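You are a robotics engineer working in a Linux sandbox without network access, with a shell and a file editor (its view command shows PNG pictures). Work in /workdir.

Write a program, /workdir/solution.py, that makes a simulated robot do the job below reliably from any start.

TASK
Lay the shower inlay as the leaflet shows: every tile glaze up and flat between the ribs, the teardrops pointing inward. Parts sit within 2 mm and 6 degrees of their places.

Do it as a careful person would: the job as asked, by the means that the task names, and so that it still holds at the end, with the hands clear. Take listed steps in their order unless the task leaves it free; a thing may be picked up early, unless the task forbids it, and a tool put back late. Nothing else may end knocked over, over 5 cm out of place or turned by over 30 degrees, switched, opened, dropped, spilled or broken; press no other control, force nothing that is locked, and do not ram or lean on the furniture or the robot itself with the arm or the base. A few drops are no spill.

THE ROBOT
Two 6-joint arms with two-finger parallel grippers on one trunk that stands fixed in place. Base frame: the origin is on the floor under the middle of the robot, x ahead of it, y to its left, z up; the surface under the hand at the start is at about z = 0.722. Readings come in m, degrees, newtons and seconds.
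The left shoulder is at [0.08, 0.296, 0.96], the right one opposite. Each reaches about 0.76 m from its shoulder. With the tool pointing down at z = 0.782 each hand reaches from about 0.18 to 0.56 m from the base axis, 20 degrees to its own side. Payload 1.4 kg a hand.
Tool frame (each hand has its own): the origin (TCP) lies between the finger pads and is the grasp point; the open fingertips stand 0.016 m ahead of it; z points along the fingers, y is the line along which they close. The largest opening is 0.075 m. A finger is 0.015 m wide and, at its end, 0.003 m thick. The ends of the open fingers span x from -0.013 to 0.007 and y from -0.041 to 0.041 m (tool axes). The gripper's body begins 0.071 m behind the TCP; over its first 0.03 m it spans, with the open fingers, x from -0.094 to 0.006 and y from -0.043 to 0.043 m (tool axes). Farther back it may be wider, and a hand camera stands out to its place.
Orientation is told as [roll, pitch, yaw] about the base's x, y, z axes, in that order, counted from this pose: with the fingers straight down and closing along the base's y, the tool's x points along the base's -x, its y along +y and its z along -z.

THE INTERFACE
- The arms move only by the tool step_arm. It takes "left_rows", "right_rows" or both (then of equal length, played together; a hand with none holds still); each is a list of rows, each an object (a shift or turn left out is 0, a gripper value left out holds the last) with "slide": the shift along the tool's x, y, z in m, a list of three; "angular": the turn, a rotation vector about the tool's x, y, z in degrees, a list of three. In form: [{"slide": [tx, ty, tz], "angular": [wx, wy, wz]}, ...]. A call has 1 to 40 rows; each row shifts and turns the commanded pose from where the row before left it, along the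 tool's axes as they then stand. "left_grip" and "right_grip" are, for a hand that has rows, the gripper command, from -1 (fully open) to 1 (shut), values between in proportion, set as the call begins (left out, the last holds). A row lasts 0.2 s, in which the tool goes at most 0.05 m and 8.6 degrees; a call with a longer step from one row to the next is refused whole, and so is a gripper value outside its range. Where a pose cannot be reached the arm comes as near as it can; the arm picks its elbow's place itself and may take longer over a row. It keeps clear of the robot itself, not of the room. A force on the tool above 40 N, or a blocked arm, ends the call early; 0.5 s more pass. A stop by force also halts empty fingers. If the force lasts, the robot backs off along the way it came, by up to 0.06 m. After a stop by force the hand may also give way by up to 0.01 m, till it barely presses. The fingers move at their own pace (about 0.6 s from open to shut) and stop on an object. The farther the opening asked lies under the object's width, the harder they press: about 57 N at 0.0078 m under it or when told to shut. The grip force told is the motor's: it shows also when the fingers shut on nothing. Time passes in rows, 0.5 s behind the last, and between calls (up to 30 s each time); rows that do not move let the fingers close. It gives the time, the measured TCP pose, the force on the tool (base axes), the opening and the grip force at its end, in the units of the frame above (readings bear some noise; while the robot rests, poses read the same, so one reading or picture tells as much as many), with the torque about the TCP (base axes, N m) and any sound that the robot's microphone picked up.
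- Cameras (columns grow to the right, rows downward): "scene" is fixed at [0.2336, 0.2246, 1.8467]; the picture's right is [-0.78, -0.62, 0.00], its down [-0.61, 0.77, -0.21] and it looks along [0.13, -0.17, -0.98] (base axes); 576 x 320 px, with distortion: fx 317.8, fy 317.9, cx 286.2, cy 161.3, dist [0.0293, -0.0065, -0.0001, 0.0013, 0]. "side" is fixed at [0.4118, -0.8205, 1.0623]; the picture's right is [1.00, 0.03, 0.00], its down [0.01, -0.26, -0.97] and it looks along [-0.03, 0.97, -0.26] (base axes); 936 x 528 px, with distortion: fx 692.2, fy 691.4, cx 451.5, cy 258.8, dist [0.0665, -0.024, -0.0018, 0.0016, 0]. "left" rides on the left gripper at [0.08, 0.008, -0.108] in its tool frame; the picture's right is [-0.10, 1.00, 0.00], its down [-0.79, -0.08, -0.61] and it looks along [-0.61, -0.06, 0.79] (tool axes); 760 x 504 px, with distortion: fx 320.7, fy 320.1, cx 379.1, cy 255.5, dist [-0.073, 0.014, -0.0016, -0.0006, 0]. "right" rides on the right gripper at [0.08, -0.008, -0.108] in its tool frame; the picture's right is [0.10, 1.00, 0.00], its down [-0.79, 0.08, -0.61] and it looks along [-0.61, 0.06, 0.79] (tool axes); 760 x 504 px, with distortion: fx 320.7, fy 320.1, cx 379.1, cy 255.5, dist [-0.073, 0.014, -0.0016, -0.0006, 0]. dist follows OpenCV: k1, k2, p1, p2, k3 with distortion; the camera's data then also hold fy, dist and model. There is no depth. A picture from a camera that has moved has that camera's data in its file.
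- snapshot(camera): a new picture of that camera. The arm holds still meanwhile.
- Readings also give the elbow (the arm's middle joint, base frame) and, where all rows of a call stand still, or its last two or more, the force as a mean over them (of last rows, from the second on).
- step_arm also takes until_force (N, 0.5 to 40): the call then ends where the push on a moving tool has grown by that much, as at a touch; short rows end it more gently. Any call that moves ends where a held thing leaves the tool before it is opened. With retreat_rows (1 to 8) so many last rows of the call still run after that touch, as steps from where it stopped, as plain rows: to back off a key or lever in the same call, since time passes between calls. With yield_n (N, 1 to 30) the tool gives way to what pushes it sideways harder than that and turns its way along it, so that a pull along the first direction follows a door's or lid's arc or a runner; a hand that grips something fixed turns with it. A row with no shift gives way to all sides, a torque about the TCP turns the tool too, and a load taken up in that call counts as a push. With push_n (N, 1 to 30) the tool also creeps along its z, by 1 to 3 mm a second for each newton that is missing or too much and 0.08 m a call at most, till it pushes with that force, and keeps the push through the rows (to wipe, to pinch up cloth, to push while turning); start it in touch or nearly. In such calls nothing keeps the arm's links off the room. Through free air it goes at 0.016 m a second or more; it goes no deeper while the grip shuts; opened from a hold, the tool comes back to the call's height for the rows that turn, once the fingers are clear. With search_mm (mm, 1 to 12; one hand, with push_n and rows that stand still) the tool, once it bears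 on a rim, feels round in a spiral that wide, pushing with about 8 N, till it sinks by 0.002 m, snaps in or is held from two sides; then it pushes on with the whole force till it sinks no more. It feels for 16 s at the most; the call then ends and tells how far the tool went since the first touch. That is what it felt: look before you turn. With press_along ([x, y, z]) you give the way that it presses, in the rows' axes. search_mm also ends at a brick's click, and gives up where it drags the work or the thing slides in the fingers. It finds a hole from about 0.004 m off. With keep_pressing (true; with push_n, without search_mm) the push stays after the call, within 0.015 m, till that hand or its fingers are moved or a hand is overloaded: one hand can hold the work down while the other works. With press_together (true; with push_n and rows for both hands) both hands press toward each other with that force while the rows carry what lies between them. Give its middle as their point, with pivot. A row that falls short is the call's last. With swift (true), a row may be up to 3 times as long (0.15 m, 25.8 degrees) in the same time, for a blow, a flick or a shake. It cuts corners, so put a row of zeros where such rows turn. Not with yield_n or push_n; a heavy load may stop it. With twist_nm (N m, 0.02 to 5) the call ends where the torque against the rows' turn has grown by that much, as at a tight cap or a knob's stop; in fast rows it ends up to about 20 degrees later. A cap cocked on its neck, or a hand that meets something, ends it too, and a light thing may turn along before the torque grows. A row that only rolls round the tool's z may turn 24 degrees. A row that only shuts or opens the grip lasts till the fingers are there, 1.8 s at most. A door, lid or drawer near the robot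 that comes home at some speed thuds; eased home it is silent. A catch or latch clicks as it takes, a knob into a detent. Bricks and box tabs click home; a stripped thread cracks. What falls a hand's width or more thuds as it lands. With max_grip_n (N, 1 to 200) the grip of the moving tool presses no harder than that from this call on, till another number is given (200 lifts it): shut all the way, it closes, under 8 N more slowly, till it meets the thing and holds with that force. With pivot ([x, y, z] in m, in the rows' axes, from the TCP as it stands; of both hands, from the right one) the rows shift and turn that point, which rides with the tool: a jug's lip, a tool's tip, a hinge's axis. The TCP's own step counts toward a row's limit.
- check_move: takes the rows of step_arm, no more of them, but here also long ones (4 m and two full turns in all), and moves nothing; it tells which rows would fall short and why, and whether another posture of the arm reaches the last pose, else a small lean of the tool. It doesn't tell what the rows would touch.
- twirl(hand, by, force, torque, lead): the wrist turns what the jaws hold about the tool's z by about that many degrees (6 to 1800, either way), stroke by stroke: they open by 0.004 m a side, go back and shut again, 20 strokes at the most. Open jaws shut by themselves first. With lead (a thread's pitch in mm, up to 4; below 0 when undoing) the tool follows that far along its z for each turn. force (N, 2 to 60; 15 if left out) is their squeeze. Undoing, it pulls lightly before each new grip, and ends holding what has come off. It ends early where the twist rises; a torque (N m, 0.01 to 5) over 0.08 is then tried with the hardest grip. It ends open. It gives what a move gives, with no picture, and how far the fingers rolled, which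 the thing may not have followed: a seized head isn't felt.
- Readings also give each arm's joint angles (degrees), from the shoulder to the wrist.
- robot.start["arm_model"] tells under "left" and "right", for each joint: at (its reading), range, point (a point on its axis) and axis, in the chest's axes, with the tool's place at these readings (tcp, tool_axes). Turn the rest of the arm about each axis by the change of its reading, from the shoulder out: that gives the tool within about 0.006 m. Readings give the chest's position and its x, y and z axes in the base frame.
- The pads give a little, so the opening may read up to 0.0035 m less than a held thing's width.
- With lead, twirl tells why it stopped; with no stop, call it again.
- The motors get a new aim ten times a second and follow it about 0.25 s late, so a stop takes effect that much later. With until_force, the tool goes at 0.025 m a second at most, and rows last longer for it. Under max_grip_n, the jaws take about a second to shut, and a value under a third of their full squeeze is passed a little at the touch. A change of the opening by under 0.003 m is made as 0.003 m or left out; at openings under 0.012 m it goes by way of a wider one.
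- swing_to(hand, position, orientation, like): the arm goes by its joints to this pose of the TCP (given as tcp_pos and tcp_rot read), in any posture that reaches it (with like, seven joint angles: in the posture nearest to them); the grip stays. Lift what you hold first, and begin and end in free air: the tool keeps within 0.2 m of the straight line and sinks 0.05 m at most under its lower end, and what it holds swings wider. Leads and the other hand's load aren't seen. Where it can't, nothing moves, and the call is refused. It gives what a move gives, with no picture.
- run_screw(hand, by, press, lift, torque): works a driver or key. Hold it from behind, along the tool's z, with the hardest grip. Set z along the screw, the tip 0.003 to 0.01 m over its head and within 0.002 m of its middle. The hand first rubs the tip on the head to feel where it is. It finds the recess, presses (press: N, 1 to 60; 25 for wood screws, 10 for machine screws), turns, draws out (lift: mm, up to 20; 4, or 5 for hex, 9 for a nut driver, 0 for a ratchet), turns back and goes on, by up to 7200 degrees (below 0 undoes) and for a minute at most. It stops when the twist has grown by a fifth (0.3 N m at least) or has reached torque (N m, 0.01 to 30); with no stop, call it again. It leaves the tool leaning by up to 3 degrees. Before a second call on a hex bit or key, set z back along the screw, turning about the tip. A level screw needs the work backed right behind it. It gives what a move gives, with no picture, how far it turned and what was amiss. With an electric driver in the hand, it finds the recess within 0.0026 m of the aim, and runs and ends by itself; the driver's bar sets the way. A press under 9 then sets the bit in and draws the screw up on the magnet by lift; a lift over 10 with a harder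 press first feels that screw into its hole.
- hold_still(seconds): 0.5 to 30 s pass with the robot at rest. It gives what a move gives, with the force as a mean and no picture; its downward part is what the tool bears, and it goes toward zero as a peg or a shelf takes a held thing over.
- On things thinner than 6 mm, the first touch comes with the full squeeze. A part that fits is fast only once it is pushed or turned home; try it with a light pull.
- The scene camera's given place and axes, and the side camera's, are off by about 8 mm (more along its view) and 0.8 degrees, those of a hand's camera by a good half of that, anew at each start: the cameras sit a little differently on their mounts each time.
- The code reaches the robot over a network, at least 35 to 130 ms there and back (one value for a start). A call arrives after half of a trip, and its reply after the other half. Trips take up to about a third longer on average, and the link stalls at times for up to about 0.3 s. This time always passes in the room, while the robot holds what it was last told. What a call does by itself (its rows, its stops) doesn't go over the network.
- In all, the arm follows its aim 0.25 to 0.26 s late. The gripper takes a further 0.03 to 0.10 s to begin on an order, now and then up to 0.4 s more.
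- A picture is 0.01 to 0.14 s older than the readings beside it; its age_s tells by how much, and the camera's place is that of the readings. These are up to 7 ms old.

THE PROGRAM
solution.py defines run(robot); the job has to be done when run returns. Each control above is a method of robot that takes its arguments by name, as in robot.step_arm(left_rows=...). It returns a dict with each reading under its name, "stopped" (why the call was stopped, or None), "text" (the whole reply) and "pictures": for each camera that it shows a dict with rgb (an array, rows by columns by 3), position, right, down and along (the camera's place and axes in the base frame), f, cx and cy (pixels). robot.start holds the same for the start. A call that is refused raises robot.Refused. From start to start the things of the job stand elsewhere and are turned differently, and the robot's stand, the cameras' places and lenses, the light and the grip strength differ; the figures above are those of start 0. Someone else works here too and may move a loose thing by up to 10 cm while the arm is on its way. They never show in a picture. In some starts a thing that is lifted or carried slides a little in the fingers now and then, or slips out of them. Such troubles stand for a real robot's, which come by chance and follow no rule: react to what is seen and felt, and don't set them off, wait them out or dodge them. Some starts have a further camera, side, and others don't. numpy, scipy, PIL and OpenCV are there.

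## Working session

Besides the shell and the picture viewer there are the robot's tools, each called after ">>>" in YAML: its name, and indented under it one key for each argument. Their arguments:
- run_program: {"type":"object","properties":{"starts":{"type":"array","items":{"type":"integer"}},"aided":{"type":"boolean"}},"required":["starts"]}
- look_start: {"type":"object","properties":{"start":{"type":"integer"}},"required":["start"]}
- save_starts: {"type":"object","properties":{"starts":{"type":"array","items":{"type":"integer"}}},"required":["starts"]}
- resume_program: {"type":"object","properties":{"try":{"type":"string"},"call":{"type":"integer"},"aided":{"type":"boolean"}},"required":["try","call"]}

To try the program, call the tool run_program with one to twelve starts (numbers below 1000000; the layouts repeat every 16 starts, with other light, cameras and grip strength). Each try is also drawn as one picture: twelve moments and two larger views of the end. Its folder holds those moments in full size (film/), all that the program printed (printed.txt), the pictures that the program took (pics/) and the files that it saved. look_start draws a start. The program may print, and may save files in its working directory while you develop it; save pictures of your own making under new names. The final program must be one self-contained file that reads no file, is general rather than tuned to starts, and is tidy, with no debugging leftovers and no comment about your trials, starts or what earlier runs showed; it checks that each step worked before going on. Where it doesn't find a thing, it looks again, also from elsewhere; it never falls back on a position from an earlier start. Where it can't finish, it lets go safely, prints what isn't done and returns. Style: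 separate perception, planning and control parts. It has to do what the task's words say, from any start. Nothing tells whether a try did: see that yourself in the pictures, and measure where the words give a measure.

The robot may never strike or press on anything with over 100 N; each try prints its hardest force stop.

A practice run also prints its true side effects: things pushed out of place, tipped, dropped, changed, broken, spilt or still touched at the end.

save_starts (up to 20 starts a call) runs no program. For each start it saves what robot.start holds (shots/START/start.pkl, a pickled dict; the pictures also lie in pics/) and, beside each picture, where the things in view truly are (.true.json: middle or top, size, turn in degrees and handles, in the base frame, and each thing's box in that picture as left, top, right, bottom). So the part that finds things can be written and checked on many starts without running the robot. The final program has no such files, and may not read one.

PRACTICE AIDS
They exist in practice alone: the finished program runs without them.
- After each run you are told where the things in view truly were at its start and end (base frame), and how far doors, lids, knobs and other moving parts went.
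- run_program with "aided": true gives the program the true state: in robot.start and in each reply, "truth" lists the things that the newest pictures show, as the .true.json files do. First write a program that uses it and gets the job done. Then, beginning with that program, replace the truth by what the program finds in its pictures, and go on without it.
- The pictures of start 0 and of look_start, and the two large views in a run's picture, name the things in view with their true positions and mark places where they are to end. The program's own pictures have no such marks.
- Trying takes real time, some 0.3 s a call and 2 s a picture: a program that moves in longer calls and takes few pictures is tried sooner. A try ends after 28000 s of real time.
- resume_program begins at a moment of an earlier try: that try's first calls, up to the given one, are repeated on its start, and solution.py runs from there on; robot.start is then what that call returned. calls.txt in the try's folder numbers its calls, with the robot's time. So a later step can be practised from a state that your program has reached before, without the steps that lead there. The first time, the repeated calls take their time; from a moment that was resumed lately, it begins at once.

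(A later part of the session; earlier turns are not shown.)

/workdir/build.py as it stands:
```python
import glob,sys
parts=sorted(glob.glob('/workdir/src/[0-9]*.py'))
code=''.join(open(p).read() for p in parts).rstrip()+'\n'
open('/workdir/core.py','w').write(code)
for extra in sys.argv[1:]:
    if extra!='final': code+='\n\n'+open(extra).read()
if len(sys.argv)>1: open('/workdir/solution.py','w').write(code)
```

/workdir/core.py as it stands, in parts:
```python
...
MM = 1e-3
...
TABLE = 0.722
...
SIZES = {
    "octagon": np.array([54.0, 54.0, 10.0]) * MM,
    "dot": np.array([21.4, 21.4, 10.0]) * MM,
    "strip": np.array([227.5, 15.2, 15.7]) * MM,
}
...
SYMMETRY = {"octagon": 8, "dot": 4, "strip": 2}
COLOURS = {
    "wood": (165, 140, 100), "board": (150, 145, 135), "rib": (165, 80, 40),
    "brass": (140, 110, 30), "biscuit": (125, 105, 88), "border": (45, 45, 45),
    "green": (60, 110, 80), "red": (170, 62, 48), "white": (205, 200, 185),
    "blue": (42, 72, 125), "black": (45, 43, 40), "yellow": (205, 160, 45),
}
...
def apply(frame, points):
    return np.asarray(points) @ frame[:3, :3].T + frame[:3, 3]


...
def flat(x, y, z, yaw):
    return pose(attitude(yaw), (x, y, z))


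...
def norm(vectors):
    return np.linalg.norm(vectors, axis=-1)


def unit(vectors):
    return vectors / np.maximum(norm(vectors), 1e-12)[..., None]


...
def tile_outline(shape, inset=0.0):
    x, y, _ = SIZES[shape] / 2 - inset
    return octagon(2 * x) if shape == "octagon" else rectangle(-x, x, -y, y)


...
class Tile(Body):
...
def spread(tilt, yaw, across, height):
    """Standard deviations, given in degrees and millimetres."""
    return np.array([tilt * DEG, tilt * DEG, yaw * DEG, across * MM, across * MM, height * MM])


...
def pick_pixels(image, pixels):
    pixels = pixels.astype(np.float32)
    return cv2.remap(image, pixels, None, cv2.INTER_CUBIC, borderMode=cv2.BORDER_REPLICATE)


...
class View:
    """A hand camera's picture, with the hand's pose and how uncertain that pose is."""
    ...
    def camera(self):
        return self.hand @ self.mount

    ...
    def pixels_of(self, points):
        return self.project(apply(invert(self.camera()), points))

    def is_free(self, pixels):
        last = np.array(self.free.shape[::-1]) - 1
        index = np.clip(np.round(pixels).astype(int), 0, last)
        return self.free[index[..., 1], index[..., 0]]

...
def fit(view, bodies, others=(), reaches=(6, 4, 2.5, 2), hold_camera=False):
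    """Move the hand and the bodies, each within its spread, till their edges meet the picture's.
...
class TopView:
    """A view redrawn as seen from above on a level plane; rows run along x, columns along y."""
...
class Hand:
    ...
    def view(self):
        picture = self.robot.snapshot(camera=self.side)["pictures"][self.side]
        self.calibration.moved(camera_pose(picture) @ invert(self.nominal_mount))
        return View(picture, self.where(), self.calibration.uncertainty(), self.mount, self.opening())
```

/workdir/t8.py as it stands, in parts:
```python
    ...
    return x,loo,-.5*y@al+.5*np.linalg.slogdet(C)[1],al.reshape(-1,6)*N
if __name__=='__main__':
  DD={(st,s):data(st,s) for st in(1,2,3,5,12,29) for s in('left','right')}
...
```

```bash
cd /workdir && cat src/50_kinematics.py src/60_paths.py src/70_hand.py dev_survey.py u1.py
```

```text
# ======================================================================================
# Planning: the arm's kinematics and its errors
# ======================================================================================

HAND_IN_TOOL = pose(np.diag([-1.0, 1, -1]), (5 * MM, 0, 15.9 * MM))


class Arm:
    """Closed-form kinematics of one arm, for the hand's poses as the robot reads them."""

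    LOW = np.array([-140, -80, 10, -86, -80, -116]) * DEG
    HIGH = np.array([140, 112, 150, 86, 80, 116]) * DEG
    BEND = 13.76 * DEG

    def __init__(self, start, side):
        model = start["arm_model"][side]
        points, axes = np.array(model["point"]), np.array(model["tool_axes"])
        self.base = points[0] * [1, 1, 0] + start["chest position"]
        self.offset = norm((points[1] - points[0])[:2])
        wrist = points[6] + axes[2] * ((points[5] - points[6]) @ axes[2])
        self.links = norm(np.diff([points[1], points[3], points[4], wrist], axis=0))
        self.wrist = apply(invert(HAND_IN_TOOL), axes @ (wrist - model["tcp"]))

    def joints(self, hands):
        """Heading, shoulder, elbow, and the wrist's pitch, sway and roll."""
        upper, fore, last = self.links
        turn = hands[..., :3, :3]
        wrist = hands[..., :3, 3] + turn @ self.wrist - self.base
        heading = np.arctan2(wrist[..., 1], wrist[..., 0])
        turn = attitude(-heading) @ turn
        pitch = np.arctan2(-turn[..., 0, 2], -turn[..., 2, 2]) % (2 * np.pi)
        out = norm(wrist[..., :2]) - self.offset - last * np.sin(pitch)
        up = wrist[..., 2] - last * np.cos(pitch)
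        cosine = (out ** 2 + up ** 2 - upper ** 2 - fore ** 2) / (2 * upper * fore)
        elbow = np.arccos(np.clip(cosine, -1, 1))
        shoulder = np.arctan2(out, up) - np.arctan2(fore * np.sin(elbow), upper + fore * np.cos(elbow))
        level = np.cos(pitch)[..., None] * turn[..., 0, :] - np.sin(pitch)[..., None] * turn[..., 2, :]
        return np.stack([heading, shoulder, elbow, pitch - shoulder - elbow - self.BEND,
                         np.arcsin(np.clip(-turn[..., 1, 2], -1, 1)),
                         np.arctan2(level[..., 1], -level[..., 0])], -1)

    def margin(self, hands):
        """How far the tightest joint is from its limit; below zero the pose is out of reach."""
        joints = self.joints(hands)
        return np.minimum(joints - self.LOW, self.HIGH - joints).min(-1)

    def error_basis(self, hands):
        """How each error of the arm twists the hand, and each error's usual size.

        The errors are the base's and the hand's misplacement and, for each joint, an offset,
        a sag under gravity, a wave over its turn and its play. The last twelve are short-lived.
        """
        joints = self.joints(hands)
        heading, shoulder, elbow, pitch = np.moveaxis(joints[..., :4], -1, 0)
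        tip, turn = hands[..., :3, 3], hands[..., :3, :3]
        facing = attitude(heading)
        out, side, up = np.moveaxis(facing, -1, 0)

        def along(angle):
            return out * np.sin(angle)[..., None] + up * np.cos(angle)[..., None]

        def hinge(axis, point):
            return np.concatenate([axis, np.cross(axis, tip - point)], -1)

        def slide(axis):
            return np.concatenate([0 * axis, axis], -1)

        last = shoulder + elbow + pitch + self.BEND
        points = [self.base + 0 * tip, self.base + self.offset * out]
        for length, angle in zip(self.links, (shoulder, shoulder + elbow, last)):
            points.append(points[-1] + length * along(angle))
        points.append(points[-1])
        axes = [up, side, side, side, along(last + np.pi / 2), turn[..., 2]]
        hinges = [hinge(axis, point) for axis, point in zip(axes, points)]
        masses = [(1.3, (points[1] + points[2]) / 2), (1.0, (points[2] + points[3]) / 2),
                  (0.85, (points[3] + points[4]) / 2), (0.7, tip + turn @ [0.035, 0, 0.105])]
        world = [axis + 0 * tip for axis in np.eye(3)]
        columns = [(hinge(axis, self.base), size) for axis, size in zip(world, (0.008, 0.008, 0.03))]
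        columns += [(slide(axis), size) for axis, size in zip(world, (0.02, 0.02, 0.004))]
        for axis in np.moveaxis(turn, -1, 0):
            columns += [(hinge(axis, tip), 0.006), (slide(axis), 0.0015)]
        for k, (twist, size) in enumerate(zip(hinges, (0.02, 0.02, 0.02, 0.045, 0.035, 0.035))):
            columns += [(twist, size)] + [(twist * wave(joints[..., k, None]), 0.008)
                                          for wave in (np.sin, np.cos)]
            if 0 < k < 5:
                load = sum(9.8 * mass * np.cross(centre - points[k], axes[k])[..., 2]
                           for mass, centre in masses[k - 1:])
                columns.append((twist * load[..., None], 0.003 if k < 3 else 0.01))
        columns += zip(hinges, np.array([0.1, 0.04, 0.05, 0.08, 0.08, 0.12]) * DEG)
        columns += [(hinge(axis, tip), 0.1 * DEG) for axis in world]
        columns += [(slide(axis), 0.45 * MM) for axis in world]
        return np.stack([twist for twist, _ in columns], -1), np.array([size for _, size in columns])


class Calibration:
    """A Kalman filter that learns where the hand truly is for a pose that the robot reads."""

    def __init__(self, arm, reading):
        self.arm, self.reading = arm, reading
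        self.sizes = arm.error_basis(reading)[1]
        self.errors = np.zeros(len(self.sizes))
        self.covariance = np.diag(self.sizes ** 2)

    def moved(self, reading):
        travel = np.abs(self.arm.joints(reading) - self.arm.joints(self.reading))
        distance = norm(twist_between(self.reading, reading) * [0.15, 0.15, 0.15, 1, 1, 1])
        kept = np.ones(len(self.errors))
        kept[-12:-6] = np.exp(-travel / (0.6 * DEG) - distance / 0.05)
        kept[-6:] = 0.97 * np.exp(-distance / 0.08)
        self.errors *= kept
        self.covariance = self.covariance * np.outer(kept, kept) + np.diag((1 - kept ** 2) * self.sizes ** 2)
        self.reading = reading

    def _twists(self, readings):
        return self.arm.error_basis(readings)[0] @ self.errors

    def true(self, reading):
        return displace(reading, self._twists(reading))

    def uncertainty(self):
        basis = self.arm.error_basis(self.reading)[0]
        return basis @ self.covariance @ basis.T

    def to_read(self, hands):
        """The poses to ask for so that the hand truly comes to these."""
        readings = hands
        for _ in range(3):
            twists = self._twists(readings)
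            back = Rotation.from_rotvec(-twists[..., :3].reshape(-1, 3)).as_matrix()
            readings = pose(back.reshape(hands.shape[:-2] + (3, 3)) @ hands[..., :3, :3],
                            hands[..., :3, 3] - twists[..., 3:])
        return readings

    def learn(self, view):
        """Take in a view's fitted pose, whose fit began from this filter's forecast."""
        basis = self.arm.error_basis(self.reading)[0]
        forecast = basis @ self.covariance @ basis.T
        gain = self.covariance @ basis.T @ np.linalg.inv(forecast)
        self.errors += gain @ (twist_between(self.reading, view.hand) - basis @ self.errors)
        self.covariance -= gain @ (forecast - view.covariance) @ gain.T
        self.covariance = (self.covariance + self.covariance.T) / 2


# ======================================================================================
# Planning: ways and viewpoints
# ======================================================================================

def polar(hand, where):
    """A pose as heading, distance and height of the fingertips, and yaw, lean and roll."""
    out = where[:2, 3] - hand.arm.base[:2]
    heading = np.arctan2(out[1], out[0])
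    yaw, lean, roll = angles_of(where)
    return np.array([heading, norm(out), where[2, 3], wrap(yaw - heading), lean, roll])


def from_polar(hand, values):
    heading, distance, height, yaw, lean, roll = np.moveaxis(np.asarray(values), -1, 0)
    x, y = hand.arm.base[:2]
    position = np.stack([x + distance * np.cos(heading), y + distance * np.sin(heading), height], -1)
    return pose(attitude(heading + yaw, lean, roll), position)


def route(hand, start, end, pace):
    """Poses from start to end round the shoulder, drawn in where the arm would not reach."""
    first, last = polar(hand, start), polar(hand, end)
    change = np.abs(last - first)
    turn = norm([abs(last[0] + last[3] - first[0] - first[3]), *change[4:]])
    length = norm([change[0] * max(first[1], last[1]), *change[1:3]])
    count = int(1.5 * max(length / pace, turn / (7.5 * DEG))) + 2
    time = np.arange(1, count + 1)[:, None] / count
    part = time * time * (3 - 2 * time)
    least = min(hand.margin(start), hand.margin(end), 4 * DEG) - 0.5 * DEG
    paths = []
    for inward in np.array([0, 10, 20, 35, 55, 80]) * MM:
        bow = np.sin(np.pi * part) * [0, -min(inward, length + 0.1 * turn), 0, 0, 0, 0]
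        paths.append(from_polar(hand, first + part * (last - first) + bow))
        if hand.margin(paths[-1]).min() >= least:
            return paths[-1]
    return paths[0]


def viewpoint(hand, point, distance, yaw, lean=0.0):
    """A pose within reach, near this yaw and lean, that shows the point clear of the fingers."""
    options = np.array(list(itertools.product(
        np.arange(-180, 180, 15), np.arange(-20, 41, 10), np.arange(-30, 31, 10)))) * DEG
    turns = attitude(yaw + options[:, 0], *options[:, 1:].T)
    gaze = np.array([np.sin(15 * DEG), 0, -np.cos(15 * DEG)])
    hands = pose(turns, point - turns @ (hand.mount[:3, 3] + distance * gaze))
    slant = np.arccos(-(turns @ gaze)[:, 2])
    cost = slant + 0.25 * np.abs(options[:, 0]) + 0.8 * np.abs(options[:, 1] - lean)
    cost += 30 * np.maximum(8 * DEG - hand.margin(hands), 0)
    cost += 100 * np.maximum(TABLE + 0.05 - hands[:, 2, 3], 0)
    cost += 100 * np.maximum(-trunk_clearance(hands), 0)
    return hands[cost.argmin()]


def trunk_clearance(hands):
    """How far the camera and the fingertips stay in front of the robot's trunk."""
    camera = hands[..., :3, 3] + hands[..., :3, :3] @ [-0.075, 0, 0.125]
    return np.minimum(camera[..., 0] - 0.17, hands[..., 0, 3] - 0.17)


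# ======================================================================================
# Control: one hand
# ======================================================================================

class Hand:
    """Moves a hand to true poses, works its fingers and takes its pictures."""

    def __init__(self, robot, side):
        self.robot, self.side = robot, side
        self.sign = 1 if side == "left" else -1
        self.arm = Arm(robot.start, side)
        self.reply = robot.start
        self.aim = self.reading()
        self.calibration = Calibration(self.arm, self.aim)
        self.nominal_mount = invert(self.aim) @ camera_pose(robot.start["pictures"][side])
        self.mount = self.nominal_mount

    def _read(self, name):
        return self.reply[f"{self.side}_{name}"]

    def reading(self):
        turn = Rotation.from_euler("xyz", self._read("tcp_rot"), degrees=True).as_matrix()
        return pose(turn @ HAND_IN_TOOL[:3, :3], self._read("tcp_pos")) @ HAND_IN_TOOL

    def opening(self):
        return self._read("gripper_width")

    def force(self):
        return np.array(self._read("force"))

    def where(self):
        return self.calibration.true(self.calibration.reading)

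    def margin(self, hands):
        return self.arm.margin(self.calibration.to_read(hands))

    def _play(self, aims, **options):
        """Run the commanded pose through these poses; False if the call ended early."""
        for first in range(0, len(aims), 40):
            chain = np.array([self.aim, *aims[first:first + 40]]) @ invert(HAND_IN_TOOL)
            rows = [{"slide": step[:3, 3].tolist(),
                     "angular": Rotation.from_matrix(step[:3, :3]).as_rotvec(degrees=True).tolist()}
                    for step in invert(chain[:-1]) @ chain[1:]]
            self.reply = self.robot.step_arm(**{self.side + "_rows": rows}, **options)
            self.calibration.moved(self.reading())
            if self.reply["stopped"] or "out of reach" in self.reply["text"]:
                self.aim = self.reading()
                return False
            self.aim = chain[-1] @ HAND_IN_TOOL
        return True

    def move(self, *waypoints, pace=0.035, **options):
        """Go through true poses, at most pace metres a row."""
        legs = zip((self.where(), *waypoints), waypoints)
        path = self.calibration.to_read(np.concatenate([route(self, *leg, pace) for leg in legs]))
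        lag = twist_between(self.calibration.reading, self.aim)
        fade = np.minimum(np.arange(1, len(path) + 1) / 2, 1)
        aims = [displace(aim, lag * (1 - part)) for aim, part in zip(path, fade)]
        return self._play(aims + aims[-1:], **options)

    def adjust(self, twist, rest=0, **options):
        """Add a small twist to the commanded pose, which keeps what the joints lag behind it."""
        rows = int(max(norm(twist[3:]) / (4 * MM), norm(twist[:3]) / (2 * DEG))) + 1
        aims = [displace(self.aim, twist * (k + 1) / rows) for k in range(rows)]
        return self._play(aims + aims[-1:] * rest, **options)

    def set_opening(self, opening, **options):
        grip = float(np.clip(1 - 2 * opening / WIDEST, -1, 1))
        return self._play([self.aim], **{self.side + "_grip": grip}, **options)

    def view(self):
        picture = self.robot.snapshot(camera=self.side)["pictures"][self.side]
        self.calibration.moved(camera_pose(picture) @ invert(self.nominal_mount))
        return View(picture, self.where(), self.calibration.uncertainty(), self.mount, self.opening())


import pickle,time
LOG=[]
np.set_printoptions(suppress=True,linewidth=170,precision=2)
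U=np.r_[[57.3]*3,[1e3]*3]
def keep(tag,h,v,**kw):
    LOG.append(dict(tag=tag,side=h.side,rgb=v.rgb,hand=v.hand,cov=v.covariance,mount=v.mount,opening=v.opening,**kw))
def run(robot):
    out=open('log.txt','w')
    def P(*a): print(*a,file=out,flush=True)
    H=[Hand(robot,s) for s in('left','right')];tray=None
    def go(h,T,**k):
        ok=h.move(T,**k);P(h.side,'move',ok,'lag',twist_between(h.aim,h.reading())*U,'margin',round(h.margin(T)/DEG,1),h.reply['t'],h.reply['stopped'])
        if not ok: P(h.reply['text'][:400])
    park=lambda h: flat(.33,h.sign*.44,.90,h.sign*.3)
    for h in H: go(h,park(h))
    for h in H:
        V=[]
        for w in(.075,.028):
            h.set_opening(w);V.append(h.view());P('open',h.opening(),'lag',twist_between(h.aim,h.reading())*U)
        h.mount,sc=find_mount(V);P(h.side,'mount',twist_between(h.nominal_mount,h.mount)*U,sc)
        h.set_opening(.0)
    for h in H:
        sg=h.sign
        go(h,viewpoint(h,[.44,.05,FLOOR] if tray is None else tray.pose[:3,3],.30,-sg*60*DEG));v=h.view();cv=v.covariance;h0=v.hand;res=[]
        for g in guess_trays(v):
            t=tray or Body(TRAY_MODEL,flat(*g[:2,3],FLOOR,angles_of(g)[0]))
            g=g@pose(attitude(np.pi*round((angles_of(t.pose)[0]-angles_of(g)[0])/np.pi)))
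            v.hand=t.pose@invert(g)@h0;v.covariance=cv;fit(v,[t],reaches=(12,10,8,6,4,2.5));res.append((t.score,t,v.hand))
        sc,tray,v.hand=max(res,key=lambda r:r[0]);v.covariance=cv;fit(v,[tray],reaches=(3,2));h.calibration.learn(v);P('tray',[round(r[0],2) for r in res],tray.pose[:3,3]*1e3,twist_between(h0,v.hand)*U)
        keep('first',h,v,tray=tray.pose)
        for d,yaw,lean in((.2,-100,0),(.2,0,15)):
            go(h,viewpoint(h,tray.pose[:3,3],d,sg*yaw*DEG,lean*DEG));v=h.view();h0=v.hand;fit(v,[tray],reaches=(12,8,6,4,2.5,2));h.calibration.learn(v);P('  cal',round(tray.score,2),tray.seen,twist_between(h0,v.hand)*U);keep('cal',h,v,tray=tray.pose)
        c=tray.pose[:3,3]
        for dx,dy,yaw in((.2,.1,-30),(.05,.2,-90),(.05,.36,-90),(.2,.3,0),(-.05,.25,-90)):
            go(h,viewpoint(h,[c[0]+dx,c[1]+sg*dy,TABLE],.32,sg*yaw*DEG,-10*DEG));v=h.view();h0=v.hand;cv=v.covariance;fit(v,[tray],reaches=(6,4,2.5,2))
            P('  survey',round(tray.score,2),tray.seen,twist_between(h0,v.hand)*U)
            if tray.score>.5: h.calibration.learn(v)
            else: v.hand,v.covariance=h0,cv
            keep('survey',h,v,tray=tray.pose)
        go(h,park(h))
    h=H[0]
    if abs(tray.pose[1,3]-.14)<.02:
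      for y in(.3,.1):
        for yaw in(0,-45,-90):
          for z in(.73,.76,.80):
            r=[]
            for x in np.arange(.13,.30,.02):
                a,b,c=[T@invert(HAND_IN_TOOL) for T in(h.aim,flat(.35,y,z,yaw*DEG),flat(x,y,z,yaw*DEG))]
                rows=[{'slide':s[:3,3].tolist(),'angular':Rotation.from_matrix(s[:3,:3]).as_rotvec(degrees=True).tolist()} for s in(invert(a)@b,invert(b)@c)]
                t=robot.check_move(left_rows=rows)['text'];r.append((round(x,2),round(h.arm.margin(flat(x,y,z,yaw*DEG))/DEG),t[:160]))
                if 'short' not in t: break
            P(y,yaw,z,r[-2:])
    pickle.dump(dict(log=LOG,truth=robot.start.get('truth')),open('log.pkl','wb'))
from core import *
import pickle,time
np.set_printoptions(suppress=True,linewidth=170,precision=2)
S0=pickle.load(open('shots/0/start.pkl','rb'))
def rd(r,side): return pose(Rotation.from_euler('xyz',r[side+'_tcp_rot'],degrees=True).as_matrix()@np.diag([-1.,1,-1]),r[side+'_tcp_pos'])@HAND_IN_TOOL
u=np.r_[[57.3]*3,[1e3]*3]
for st in (1,5,12,29):
  L=pickle.load(open(f'runs/006_start{st}/log.pkl','rb'));tray=None
  for side in('left','right'):
    arm=Arm(S0,side);G=[e for e in L if e[0]=='grip' and e[1]==side];e=G[-1]
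    nom=invert(rd(e[3],side))@camera_pose(e[2]);t=time.time()
    mount,sc=find_mount([View(e[2],np.eye(4),None,nom,e[3][side+'_gripper_width']) for e in (G[0],G[3])])
    print(st,side,'mount',twist_between(nom,mount)*u,round(sc,2),round(time.time()-t,2),arm.joints(rd(e[3],side))/DEG,e[3][side+'_joint angles'])
    cal=None
    for e in L:
        if e[0]!='view' or e[1]!=side or e[3][side+'_joint angles'][3]<22: continue
        r=camera_pose(e[2])@invert(nom);t=time.time()
        first=cal is None
        if first: cal=Calibration(arm,r)
        cal.moved(r);v=View(e[2],cal.true(r),cal.uncertainty(),mount,.075);h0=v.hand
        if first:
            g=guess_trays(v)[0]
            if tray is None: tray=Body(TRAY_MODEL,flat(*g[:2,3],FLOOR,angles_of(g)[0]))
            v.hand=tray.pose@invert(g)@v.hand;cv=v.covariance;fit(v,[tray],reaches=(12,10,8,6,4,2.5));v.covariance=cv
        fit(v,[tray],reaches=(3,2) if first else (12,8,6,4,2.5,2));cal.learn(v)
        if st in(1,29): print('  ',round(tray.score,2),tray.seen,twist_between(h0,v.hand)*u,round(time.time()-t,2))
```

View /workdir/start0/pics/000_scene.png

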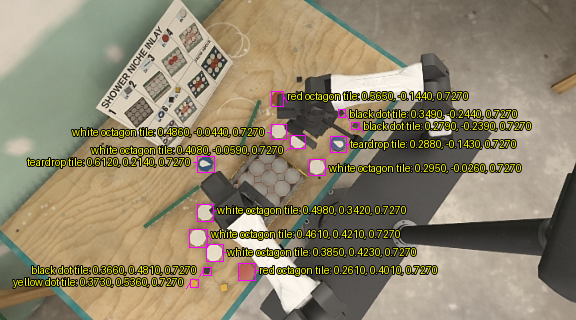

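```bash
cd /workdir && cat > u2.py <<'E'
from core import *
import pickle
for st in (0,5,6,7,10,13):
    D=pickle.load(open(f'runs/007_start{st}/log.pkl','rb'))
    print(st,len(D['log']),[e['tag'] for e in D['log']], D['truth'] is not None)
    ims=[cv2.resize(e['rgb'],(380,252),interpolation=cv2.INTER_AREA) for e in D['log']]
    while len(ims)%4: ims.append(ims[0]*0)
    M=np.vstack([np.hstack(ims[i:i+4]) for i in range(0,len(ims),4)])
    cv2.imwrite(f'tmp/sv{st}.png',M[...,::-1])
print(D['truth'][:2] if D['truth'] else None)
E
python u2.py; ls runs; ls runs/007_start0; ls shots/0 shots/0/pics; cat shots/0/pics/*scene.true.json | head -c 1500
```

```text
0 16 ['first', 'cal', 'cal', 'survey', 'survey', 'survey', 'survey', 'survey', 'first', 'cal', 'cal', 'survey', 'survey', 'survey', 'survey', 'survey'] True
5 16 ['first', 'cal', 'cal', 'survey', 'survey', 'survey', 'survey', 'survey', 'first', 'cal', 'cal', 'survey', 'survey', 'survey', 'survey', 'survey'] True
6 16 ['first', 'cal', 'cal', 'survey', 'survey', 'survey', 'survey', 'survey', 'first', 'cal', 'cal', 'survey', 'survey', 'survey', 'survey', 'survey'] True
7 16 ['first', 'cal', 'cal', 'survey', 'survey', 'survey', 'survey', 'survey', 'first', 'cal', 'cal', 'survey', 'survey', 'survey', 'survey', 'survey'] True
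10 16 ['first', 'cal', 'cal', 'survey', 'survey', 'survey', 'survey', 'survey', 'first', 'cal', 'cal', 'survey', 'survey', 'survey', 'survey', 'survey'] True
13 16 ['first', 'cal', 'cal', 'survey', 'survey', 'survey', 'survey', 'survey', 'first', 'cal', 'cal', 'survey', 'survey', 'survey', 'survey', 'survey'] True
[{'name': 'teardrop tile', 'centre': [0.403, -0.315, 0.727], 'size': [0.054, 0.054, 0.01], 'yaw': -166.0, 'tilt': 0, 'foot_top_z': [0.722, 0.732]}, {'name': 'white octagon tile', 'centre': [0.604, -0.211, 0.727], 'size': [0.054, 0.054, 0.01], 'yaw': -85.0, 'tilt': 0, 'foot_top_z': [0.722, 0.732]}]
002_start1
003_start0
004_start0
005_start0
006_start1
006_start12
006_start2
006_start29
006_start3
006_start5
007_start0
007_start10
007_start13
007_start5
007_start6
007_start7
calls.txt
film
film.png
log.pkl
log.txt
pics
printed.txt
solution.py
shots/0:
pics
start.pkl

shots/0/pics:
000_left.json
000_left.png
000_left.true.json
000_right.json
000_right.png
000_right.true.json
000_scene.json
000_scene.png
000_scene.true.json
000_side.json
000_side.png
000_side.true.json
{"time_s": 0.0, "things": [{"name": "teardrop tile", "centre": [0.288, -0.143, 0.727], "size": [0.054, 0.054, 0.01], "yaw": 15.0, "tilt": 0, "foot_top_z": [0.722, 0.732], "box": [330, 136, 346, 152]}, {"name": "white octagon tile", "centre": [0.486, -0.044, 0.727], "size": [0.054, 0.054, 0.01], "yaw": -91.0, "tilt": 0, "foot_top_z": [0.722, 0.732], "box": [271, 124, 286, 139]}, {"name": "white octagon tile", "centre": [0.385, 0.423, 0.727], "size": [0.054, 0.054, 0.01], "yaw": -92.0, "tilt": 0, "foot_top_z": [0.722, 0.732], "box": [206, 244, 223, 261]}, {"name": "teardrop tile", "centre": [0.299, 0.321, 0.727], "size": [0.054, 0.054, 0.01], "yaw": 90.0, "tilt": 0, "foot_top_z": [0.722, 0.732]}, {"name":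 "white octagon tile", "centre": [0.295, -0.026, 0.727], "size": [0.054, 0.054, 0.01], "yaw": -79.0, "tilt": 0, "foot_top_z": [0.722, 0.732], "box": [309, 159, 325, 175]}, {"name": "red octagon tile", "centre": [0.565, -0.144, 0.727], "size": [0.054, 0.054, 0.01], "yaw": -90.0, "tilt": 0, "foot_top_z": [0.722, 0.732], "box": [271, 91, 283, 106]}, {"name": "red octagon tile", "centre": [0.261, 0.401, 0.727], "size": [0.054, 0.054, 0.01], "yaw": -104.0, "tilt": 0, "foot_top_z": [0.722, 0.732], "box": [238, 263, 255, 280]}, {"name": "white octagon tile", "centre": [0.408, -0.059, 0.727], "size": [0.054, 0.054, 0.01], "yaw": -89.0, "tilt": 0, "foot_top_z": [0.722, 0.732], "box": [290, 135, 305, 148]}, {"name": "teardrop tile", "centre": [0.612, 0.214, 0.727], "size": [0.054, 0.054,
```

View /workdir/tmp/sv0.png

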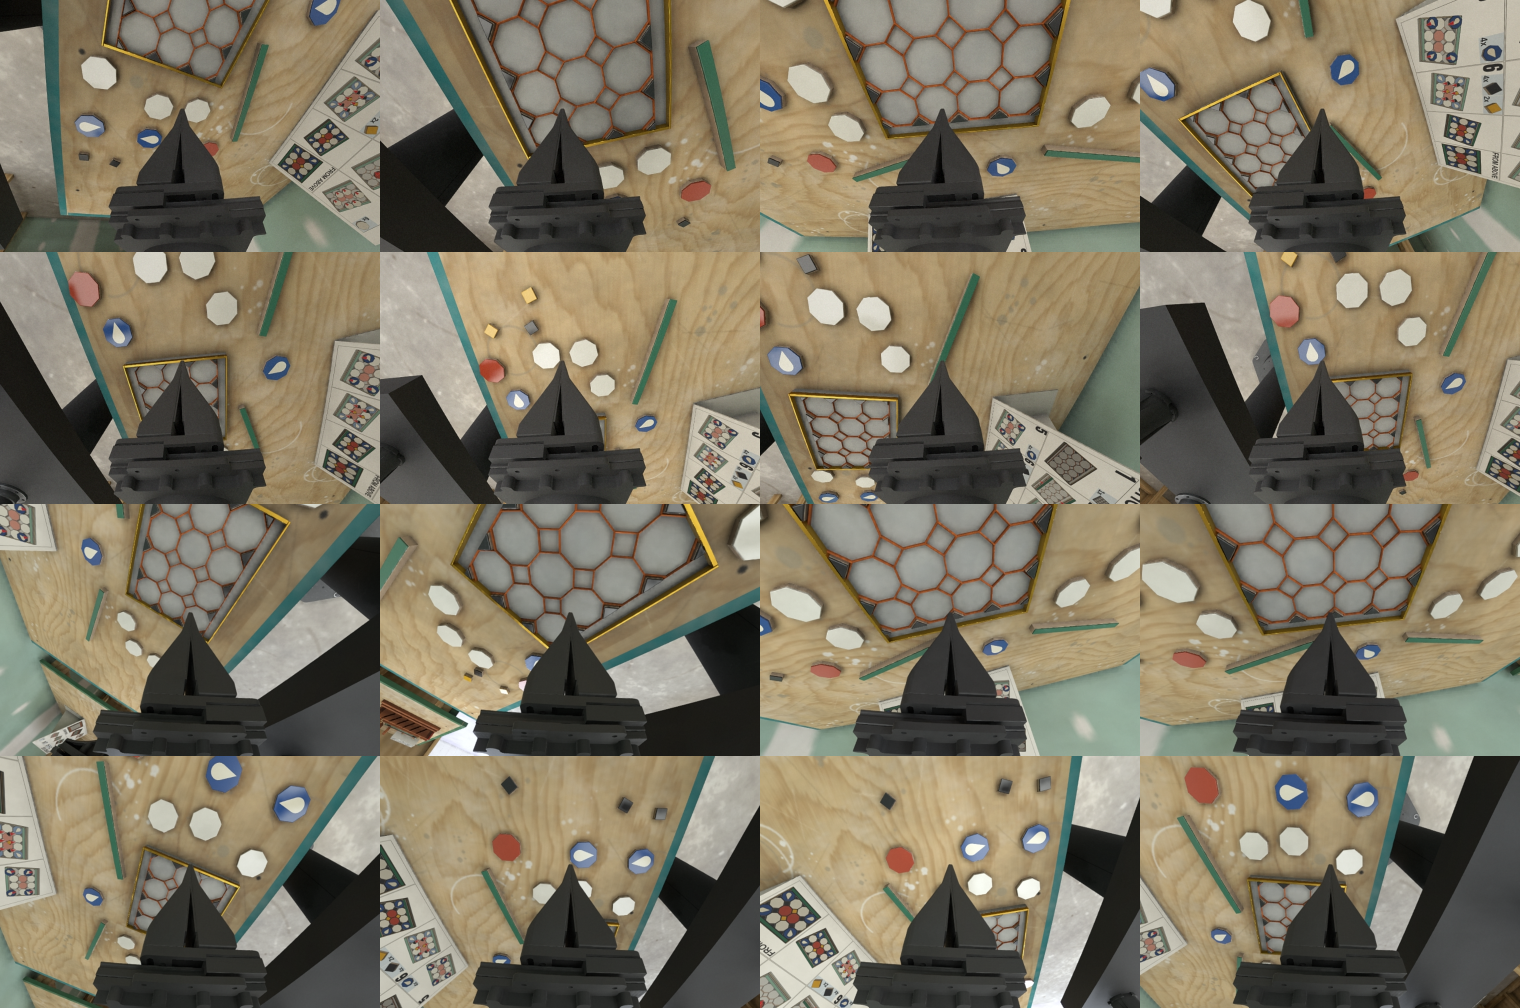

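View /workdir/tmp/sv7.png

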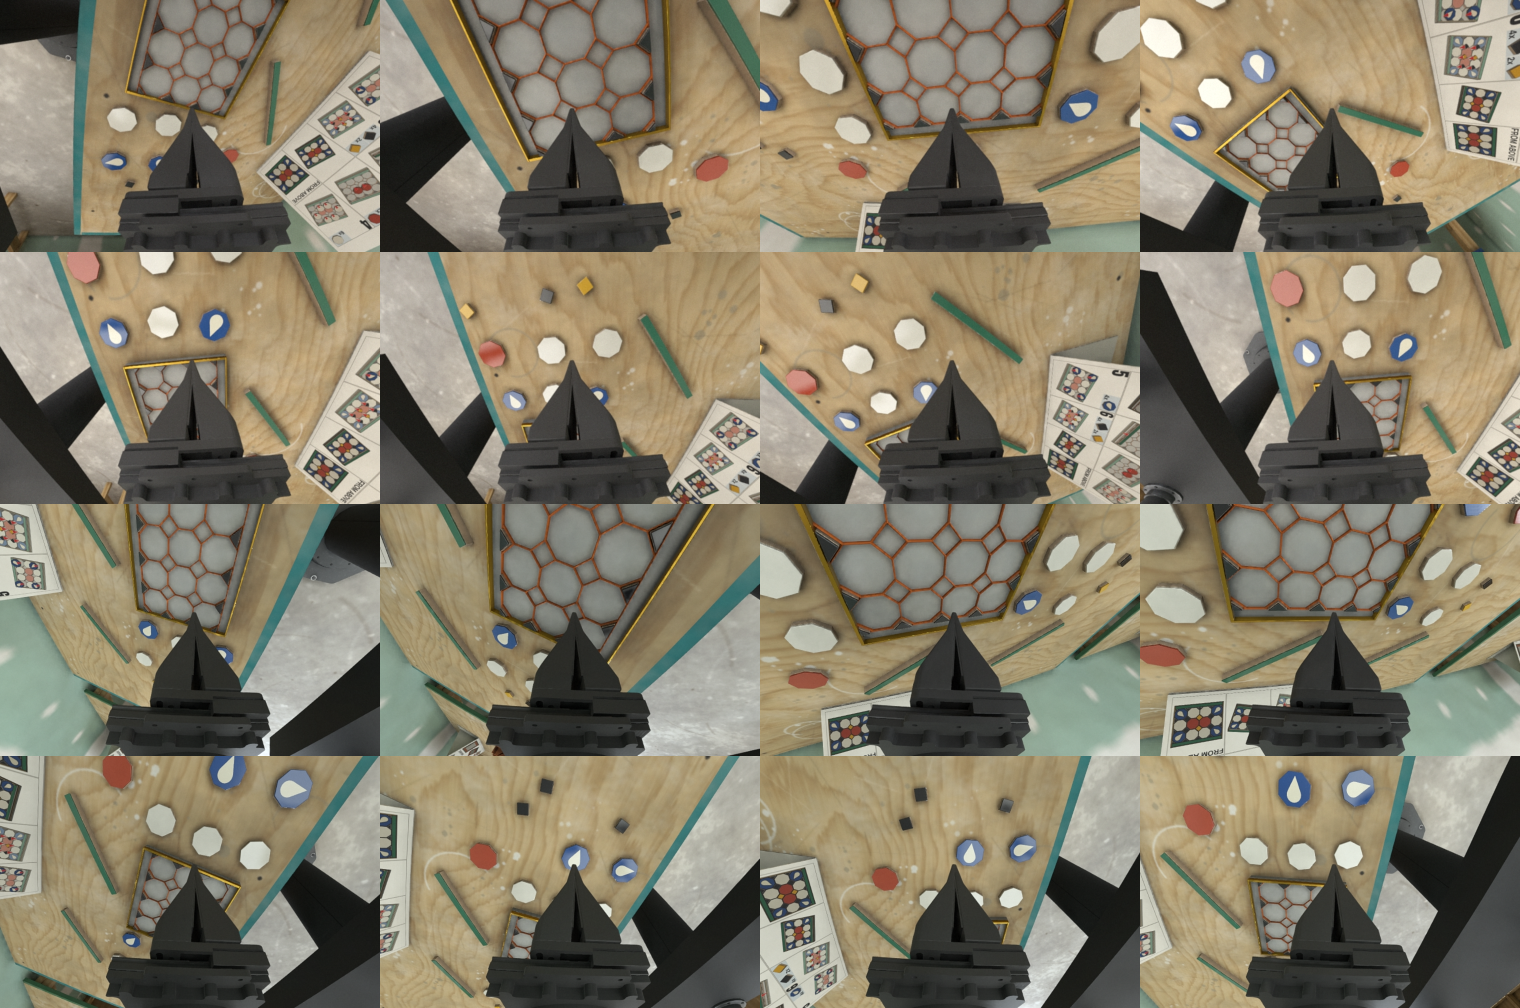

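```bash
cd /workdir && cat >> src/40_detect.py <<'E'
def tints(rgb):
    """Logarithms of red over green, of blue over green and of green."""
    red, green, blue = np.moveaxis(np.log(np.maximum(rgb, 0) + 8), -1, 0)
    return np.stack([red - green, blue - green, green], -1)


def wood_tint(top):
    samples = tints(top.rgb[::3, ::3][top.valid[::3, ::3]])
    tint = tints(np.array(COLOURS["wood"], np.float32))
    for width in (0.15, 0.12, 0.1, 0.08):
        near = samples[norm(samples[:, :2] - tint[:2]) < width]
        tint = np.median(near, axis=0) if len(near) > 200 else tint
    return tint


def peaks(merit, floor, apart):
    best = (merit > floor) & (merit == cv2.dilate(merit, np.ones((apart, apart))))
    cells = np.argwhere(best)
    return cells[np.argsort(-merit[best])][:14]


def guess_tiles(top, wood):
    """Shapes and rough poses of patches that have a tile's size and lie on bare wood."""
    tint = tints(top.rgb) - wood
    unlike = np.clip((norm(tint[..., :2]) - 0.08) / 0.1, 0, 1)
    unlike = np.maximum(unlike, np.clip((-tint[..., 2] - 0.7) / 0.3, 0, 1)) * top.valid

    def share(image, kernel):
        kernel = kernel.astype(np.float32) / kernel.sum()
        seen = cv2.filter2D(top.valid.astype(np.float32), -1, kernel, borderType=0)
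        total = cv2.filter2D(image.astype(np.float32), -1, kernel, borderType=0)
        return total / np.maximum(seen, 1e-3), seen

    guesses = []
    for shape, bright in (("octagon", 0), ("dot", 1)):
        size = SIZES[shape][0]
        line = np.arange(-int(0.9 * size / top.step) - 3, int(0.9 * size / top.step) + 4) * top.step
        radius = np.hypot(*np.meshgrid(line, line))
        ring = (radius > 0.55 * size + 4 * MM) & (radius < 0.55 * size + 12 * MM)
        inside, seen = share(unlike, radius < 0.5 * size)
        merit = (inside - share(unlike, ring)[0]) * (seen > 0.7)
        guesses += [(shape, top.point(cell), None) for cell in peaks(merit, 0.42, 13)]
    green = ((tint[..., 0] < -0.3) & (tint[..., 1] < 0.1 - 0.25 * tint[..., 0]) & top.valid)
    count, labels, stats, _ = cv2.connectedComponentsWithStats(green.astype(np.uint8))
    for label in np.flatnonzero(stats[:, cv2.CC_STAT_AREA] * top.step ** 2 > 900 * MM ** 2):
        points = top.point(np.argwhere(labels == label))
        axes = np.linalg.svd(points - points.mean(0), full_matrices=False)[2]
        low, high = np.percentile(points @ axes.T, (0.3, 99.7), axis=0)
        length, width = high - low
        missing = SIZES["strip"][0] - length
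        if width < 24 * MM and -20 * MM < missing < 110 * MM:
            for end in (0,) if missing < 10 * MM else (-0.5, 0.5):
                middle = ((low + high) / 2 + [end * missing, 0]) @ axes
                guesses.append(("strip", middle, np.arctan2(axes[0, 1], axes[0, 0])))
    return guesses


def face_tints(view, tile, points):
    """The tints at points of a tile's glaze, and which of these points show."""
    pixels = view.pixels_of(apply(tile.pose, np.c_[points, np.full(len(points), tile.height)]))
    rgb = pick_pixels(view.rgb, pixels[:, None])[:, 0].astype(np.float32)
    return tints(rgb), view.is_free(pixels)


def circle(radius, count=48):
    angle = np.arange(count) * 2 * np.pi / count
    return radius * np.c_[np.cos(angle), np.sin(angle)]


def glaze_kind(view, tile, wood):
    """Which glaze a tile has, by its tint beside the wood's; glare only makes it paler."""
    if tile.shape == "strip":
        return "green"
    tint, shows = face_tints(view, tile, circle(0.41 * tile.width if tile.shape == "octagon" else 5 * MM))
    if shows.mean() < 0.4:
        return None
    redder, bluer, lighter = np.median(tint[shows], axis=0) - wood
    if tile.shape == "dot":
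        if bluer < -0.1 and lighter > -0.4:
            return "yellow"
        return "black" if -0.35 < redder < 0.05 and 0.08 < bluer < 0.55 and lighter < 0.1 else None
    if redder > 0.05:
        return "red"
    if bluer > 0.42:
        return "blue"
    return "white" if lighter > 0 and bluer > 0.1 else None


def drop_heading(view, tile):
    """The turn from a blue tile's x to its teardrop's tip, or None where that is unclear."""
    radii = np.arange(6, 21, 2) * MM
    points = np.concatenate([circle(radius) for radius in radii])
    tint, shows = face_tints(view, tile, points)
    return tint, shows, points


def outline_yaw(view, tile):
    """The turn about the vertical at which the glaze's outline meets the strongest edges."""
    corners = tile_outline(tile.shape, 0.4 * MM)
    part = np.linspace(0.1, 0.9, 7)[:, None, None]
    rim = (corners + part * (np.roll(corners, 1, axis=0) - corners)).reshape(-1, 2)
    turns = np.arange(12) / 12 * 2 * np.pi / SYMMETRY[tile.shape]
    merits = []
    for turn in turns:
        frame = tile.pose @ flat(0, 0, tile.height, turn)
        sides = [view.pixels_of(apply(frame, np.c_[rim + side * unit(rim), 0 * rim[:, 0]]))
                 for side in (-1.2 * MM, 1.2 * MM)]
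        inner, outer = pick_pixels(view.tones, np.array(sides))
        merits.append((norm(inner - outer) * view.is_free(sides[1])).sum())
    return turns[np.argmax(merits)]


def find_tiles(view):
    """The tiles that lie on the table in this view."""
    top = TopView(view, TABLE + 10 * MM, 2 * MM)
    wood, eye, tiles = wood_tint(top), view.camera()[:3, 3], []
    for shape, point, yaw in guess_tiles(top, wood):
        height = SIZES[shape][2]
        seen_at = 0.8 * height if yaw is None else height
        point = point + (eye[:2] - point) * (seen_at - 10 * MM) / (eye[2] - TABLE - 10 * MM)
        sample = {"strip": "green", "octagon": "white", "dot": "black"}[shape]
        where = flat(*point, TABLE, yaw or 0.0)
        kind = glaze_kind(view, Tile(sample, where), wood)
        if kind is None:
            continue
        tile = Tile(kind, where, spread(0.3, 10, 4, 0.3))
        fit(view, [tile], reaches=(5, 3), hold_camera=True)
        if yaw is None:
            tile.pose = tile.pose @ flat(0, 0, 0, outline_yaw(view, tile))
        fit(view, [tile], reaches=(3, 2), hold_camera=True)
        tiles.append(tile)
    return tiles


E
python build.py && cat > u3.py <<'E'
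from core import *
import pickle,time,sys
np.set_printoptions(suppress=True,linewidth=170,precision=2)
def mkview(e):
    return View(dict(rgb=e['rgb'],f=e.get('f',320.7),fy=e.get('fy',320.1),cx=e.get('cx',379.1),cy=e.get('cy',255.5),dist=e.get('dist',[-0.073,0.014,-0.0016,-0.0006])),e['hand'],e['cov'],e['mount'],e['opening'])
def draw(v,tiles,im=None):
    im=v.rgb.copy() if im is None else im
    for t in tiles:
        o=tile_outline(t.shape);p=v.pixels_of(apply(t.pose,np.c_[o,np.full(len(o),t.height)]))
        cv2.polylines(im,[np.round(p*16).astype(np.int32)],True,(255,0,255) if t.score>.5 else (0,255,255),1,cv2.LINE_AA,4)
        c=v.pixels_of(apply(t.pose,[[0,0,t.height],[.03,0,t.height]]))
        if t.kind=='blue': cv2.line(im,tuple(c[0].astype(int)),tuple(c[1].astype(int)),(255,0,0),2)
        cv2.putText(im,f'{t.kind[:3]}{t.score:.2f}',tuple(c[0].astype(int)+[8,-8]),0,.6,(0,0,255),2)
    return im
if __name__=='__main__':
  import json,glob
  for st in map(int,sys.argv[1:]):
    D=pickle.load(open(f'runs/007_start{st}/log.pkl','rb'));ims=[]
    lens=json.load(open(sorted(glob.glob(f'runs/007_start{st}/pics/*left.json'))[0]))
    for e in D['log']:
        v=mkview({**e,**{k:lens[k] for k in('f','fy','cx','cy','dist')}});t=time.time();T=find_tiles(v);dt=time.time()-t
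        ims.append(cv2.resize(draw(v,T),(475,315),interpolation=cv2.INTER_AREA))
    print(st,round(dt,2),lens['f'],lens['cx'])
    M=np.vstack([np.hstack(ims[i:i+4]) for i in range(0,len(ims),4)])
    cv2.imwrite(f'tmp/sv{st}.png',M[...,::-1])
E
OMP_NUM_THREADS=1 python u3.py 0 5 7 10 13
```

```text
0 0.16 320.7 379.1
5 0.15 320.7 379.1
7 0.16 320.7 379.1
10 0.16 320.7 379.1
13 0.17 320.7 379.1
```

View /workdir/tmp/sv0.png

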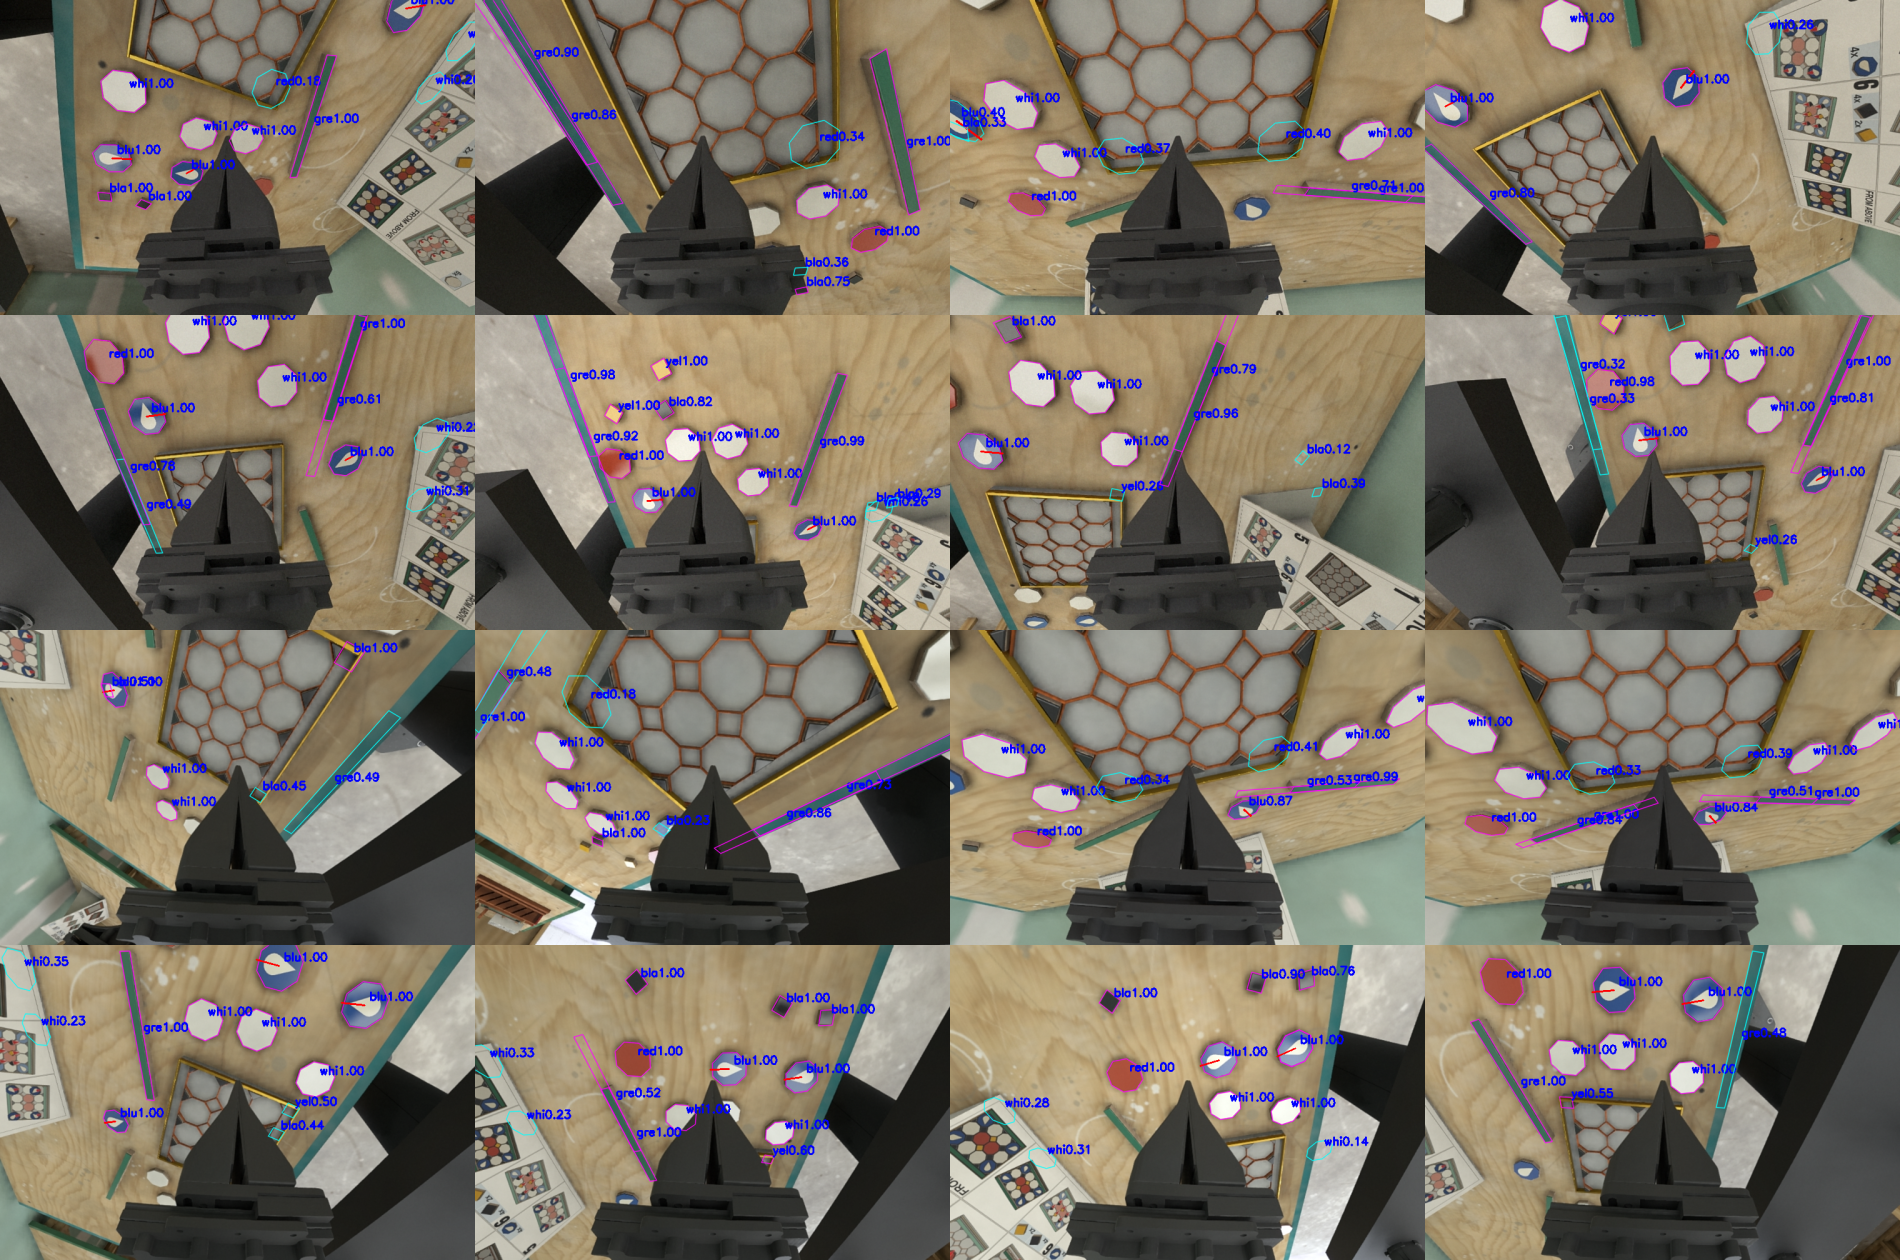

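```bash
cd /workdir && cat > u4.py <<'E'
from u3 import *
ims=[]
for st in (0,5,7,10,13):
    D=pickle.load(open(f'runs/007_start{st}/log.pkl','rb'))
    for e in D['log'][3::2]:
        v=mkview(e)
        for t in find_tiles(v):
            if t.kind=='blue' and t.score>.9:
                g=np.stack(np.meshgrid(np.arange(-30,30,.5),np.arange(-30,30,.5)),-1).reshape(-1,2)*MM
                p=v.pixels_of(apply(t.pose,np.c_[g,np.full(len(g),.01)])).reshape(120,120,2)
                ims.append(pick_pixels(v.rgb,p))
ims=ims[:48]
cv2.imwrite('tmp/drop.png',np.vstack([np.hstack(ims[i:i+12]) for i in range(0,48,12)])[...,::-1])
E
OMP_NUM_THREADS=1 python u4.py
```

```text
(no output)
```

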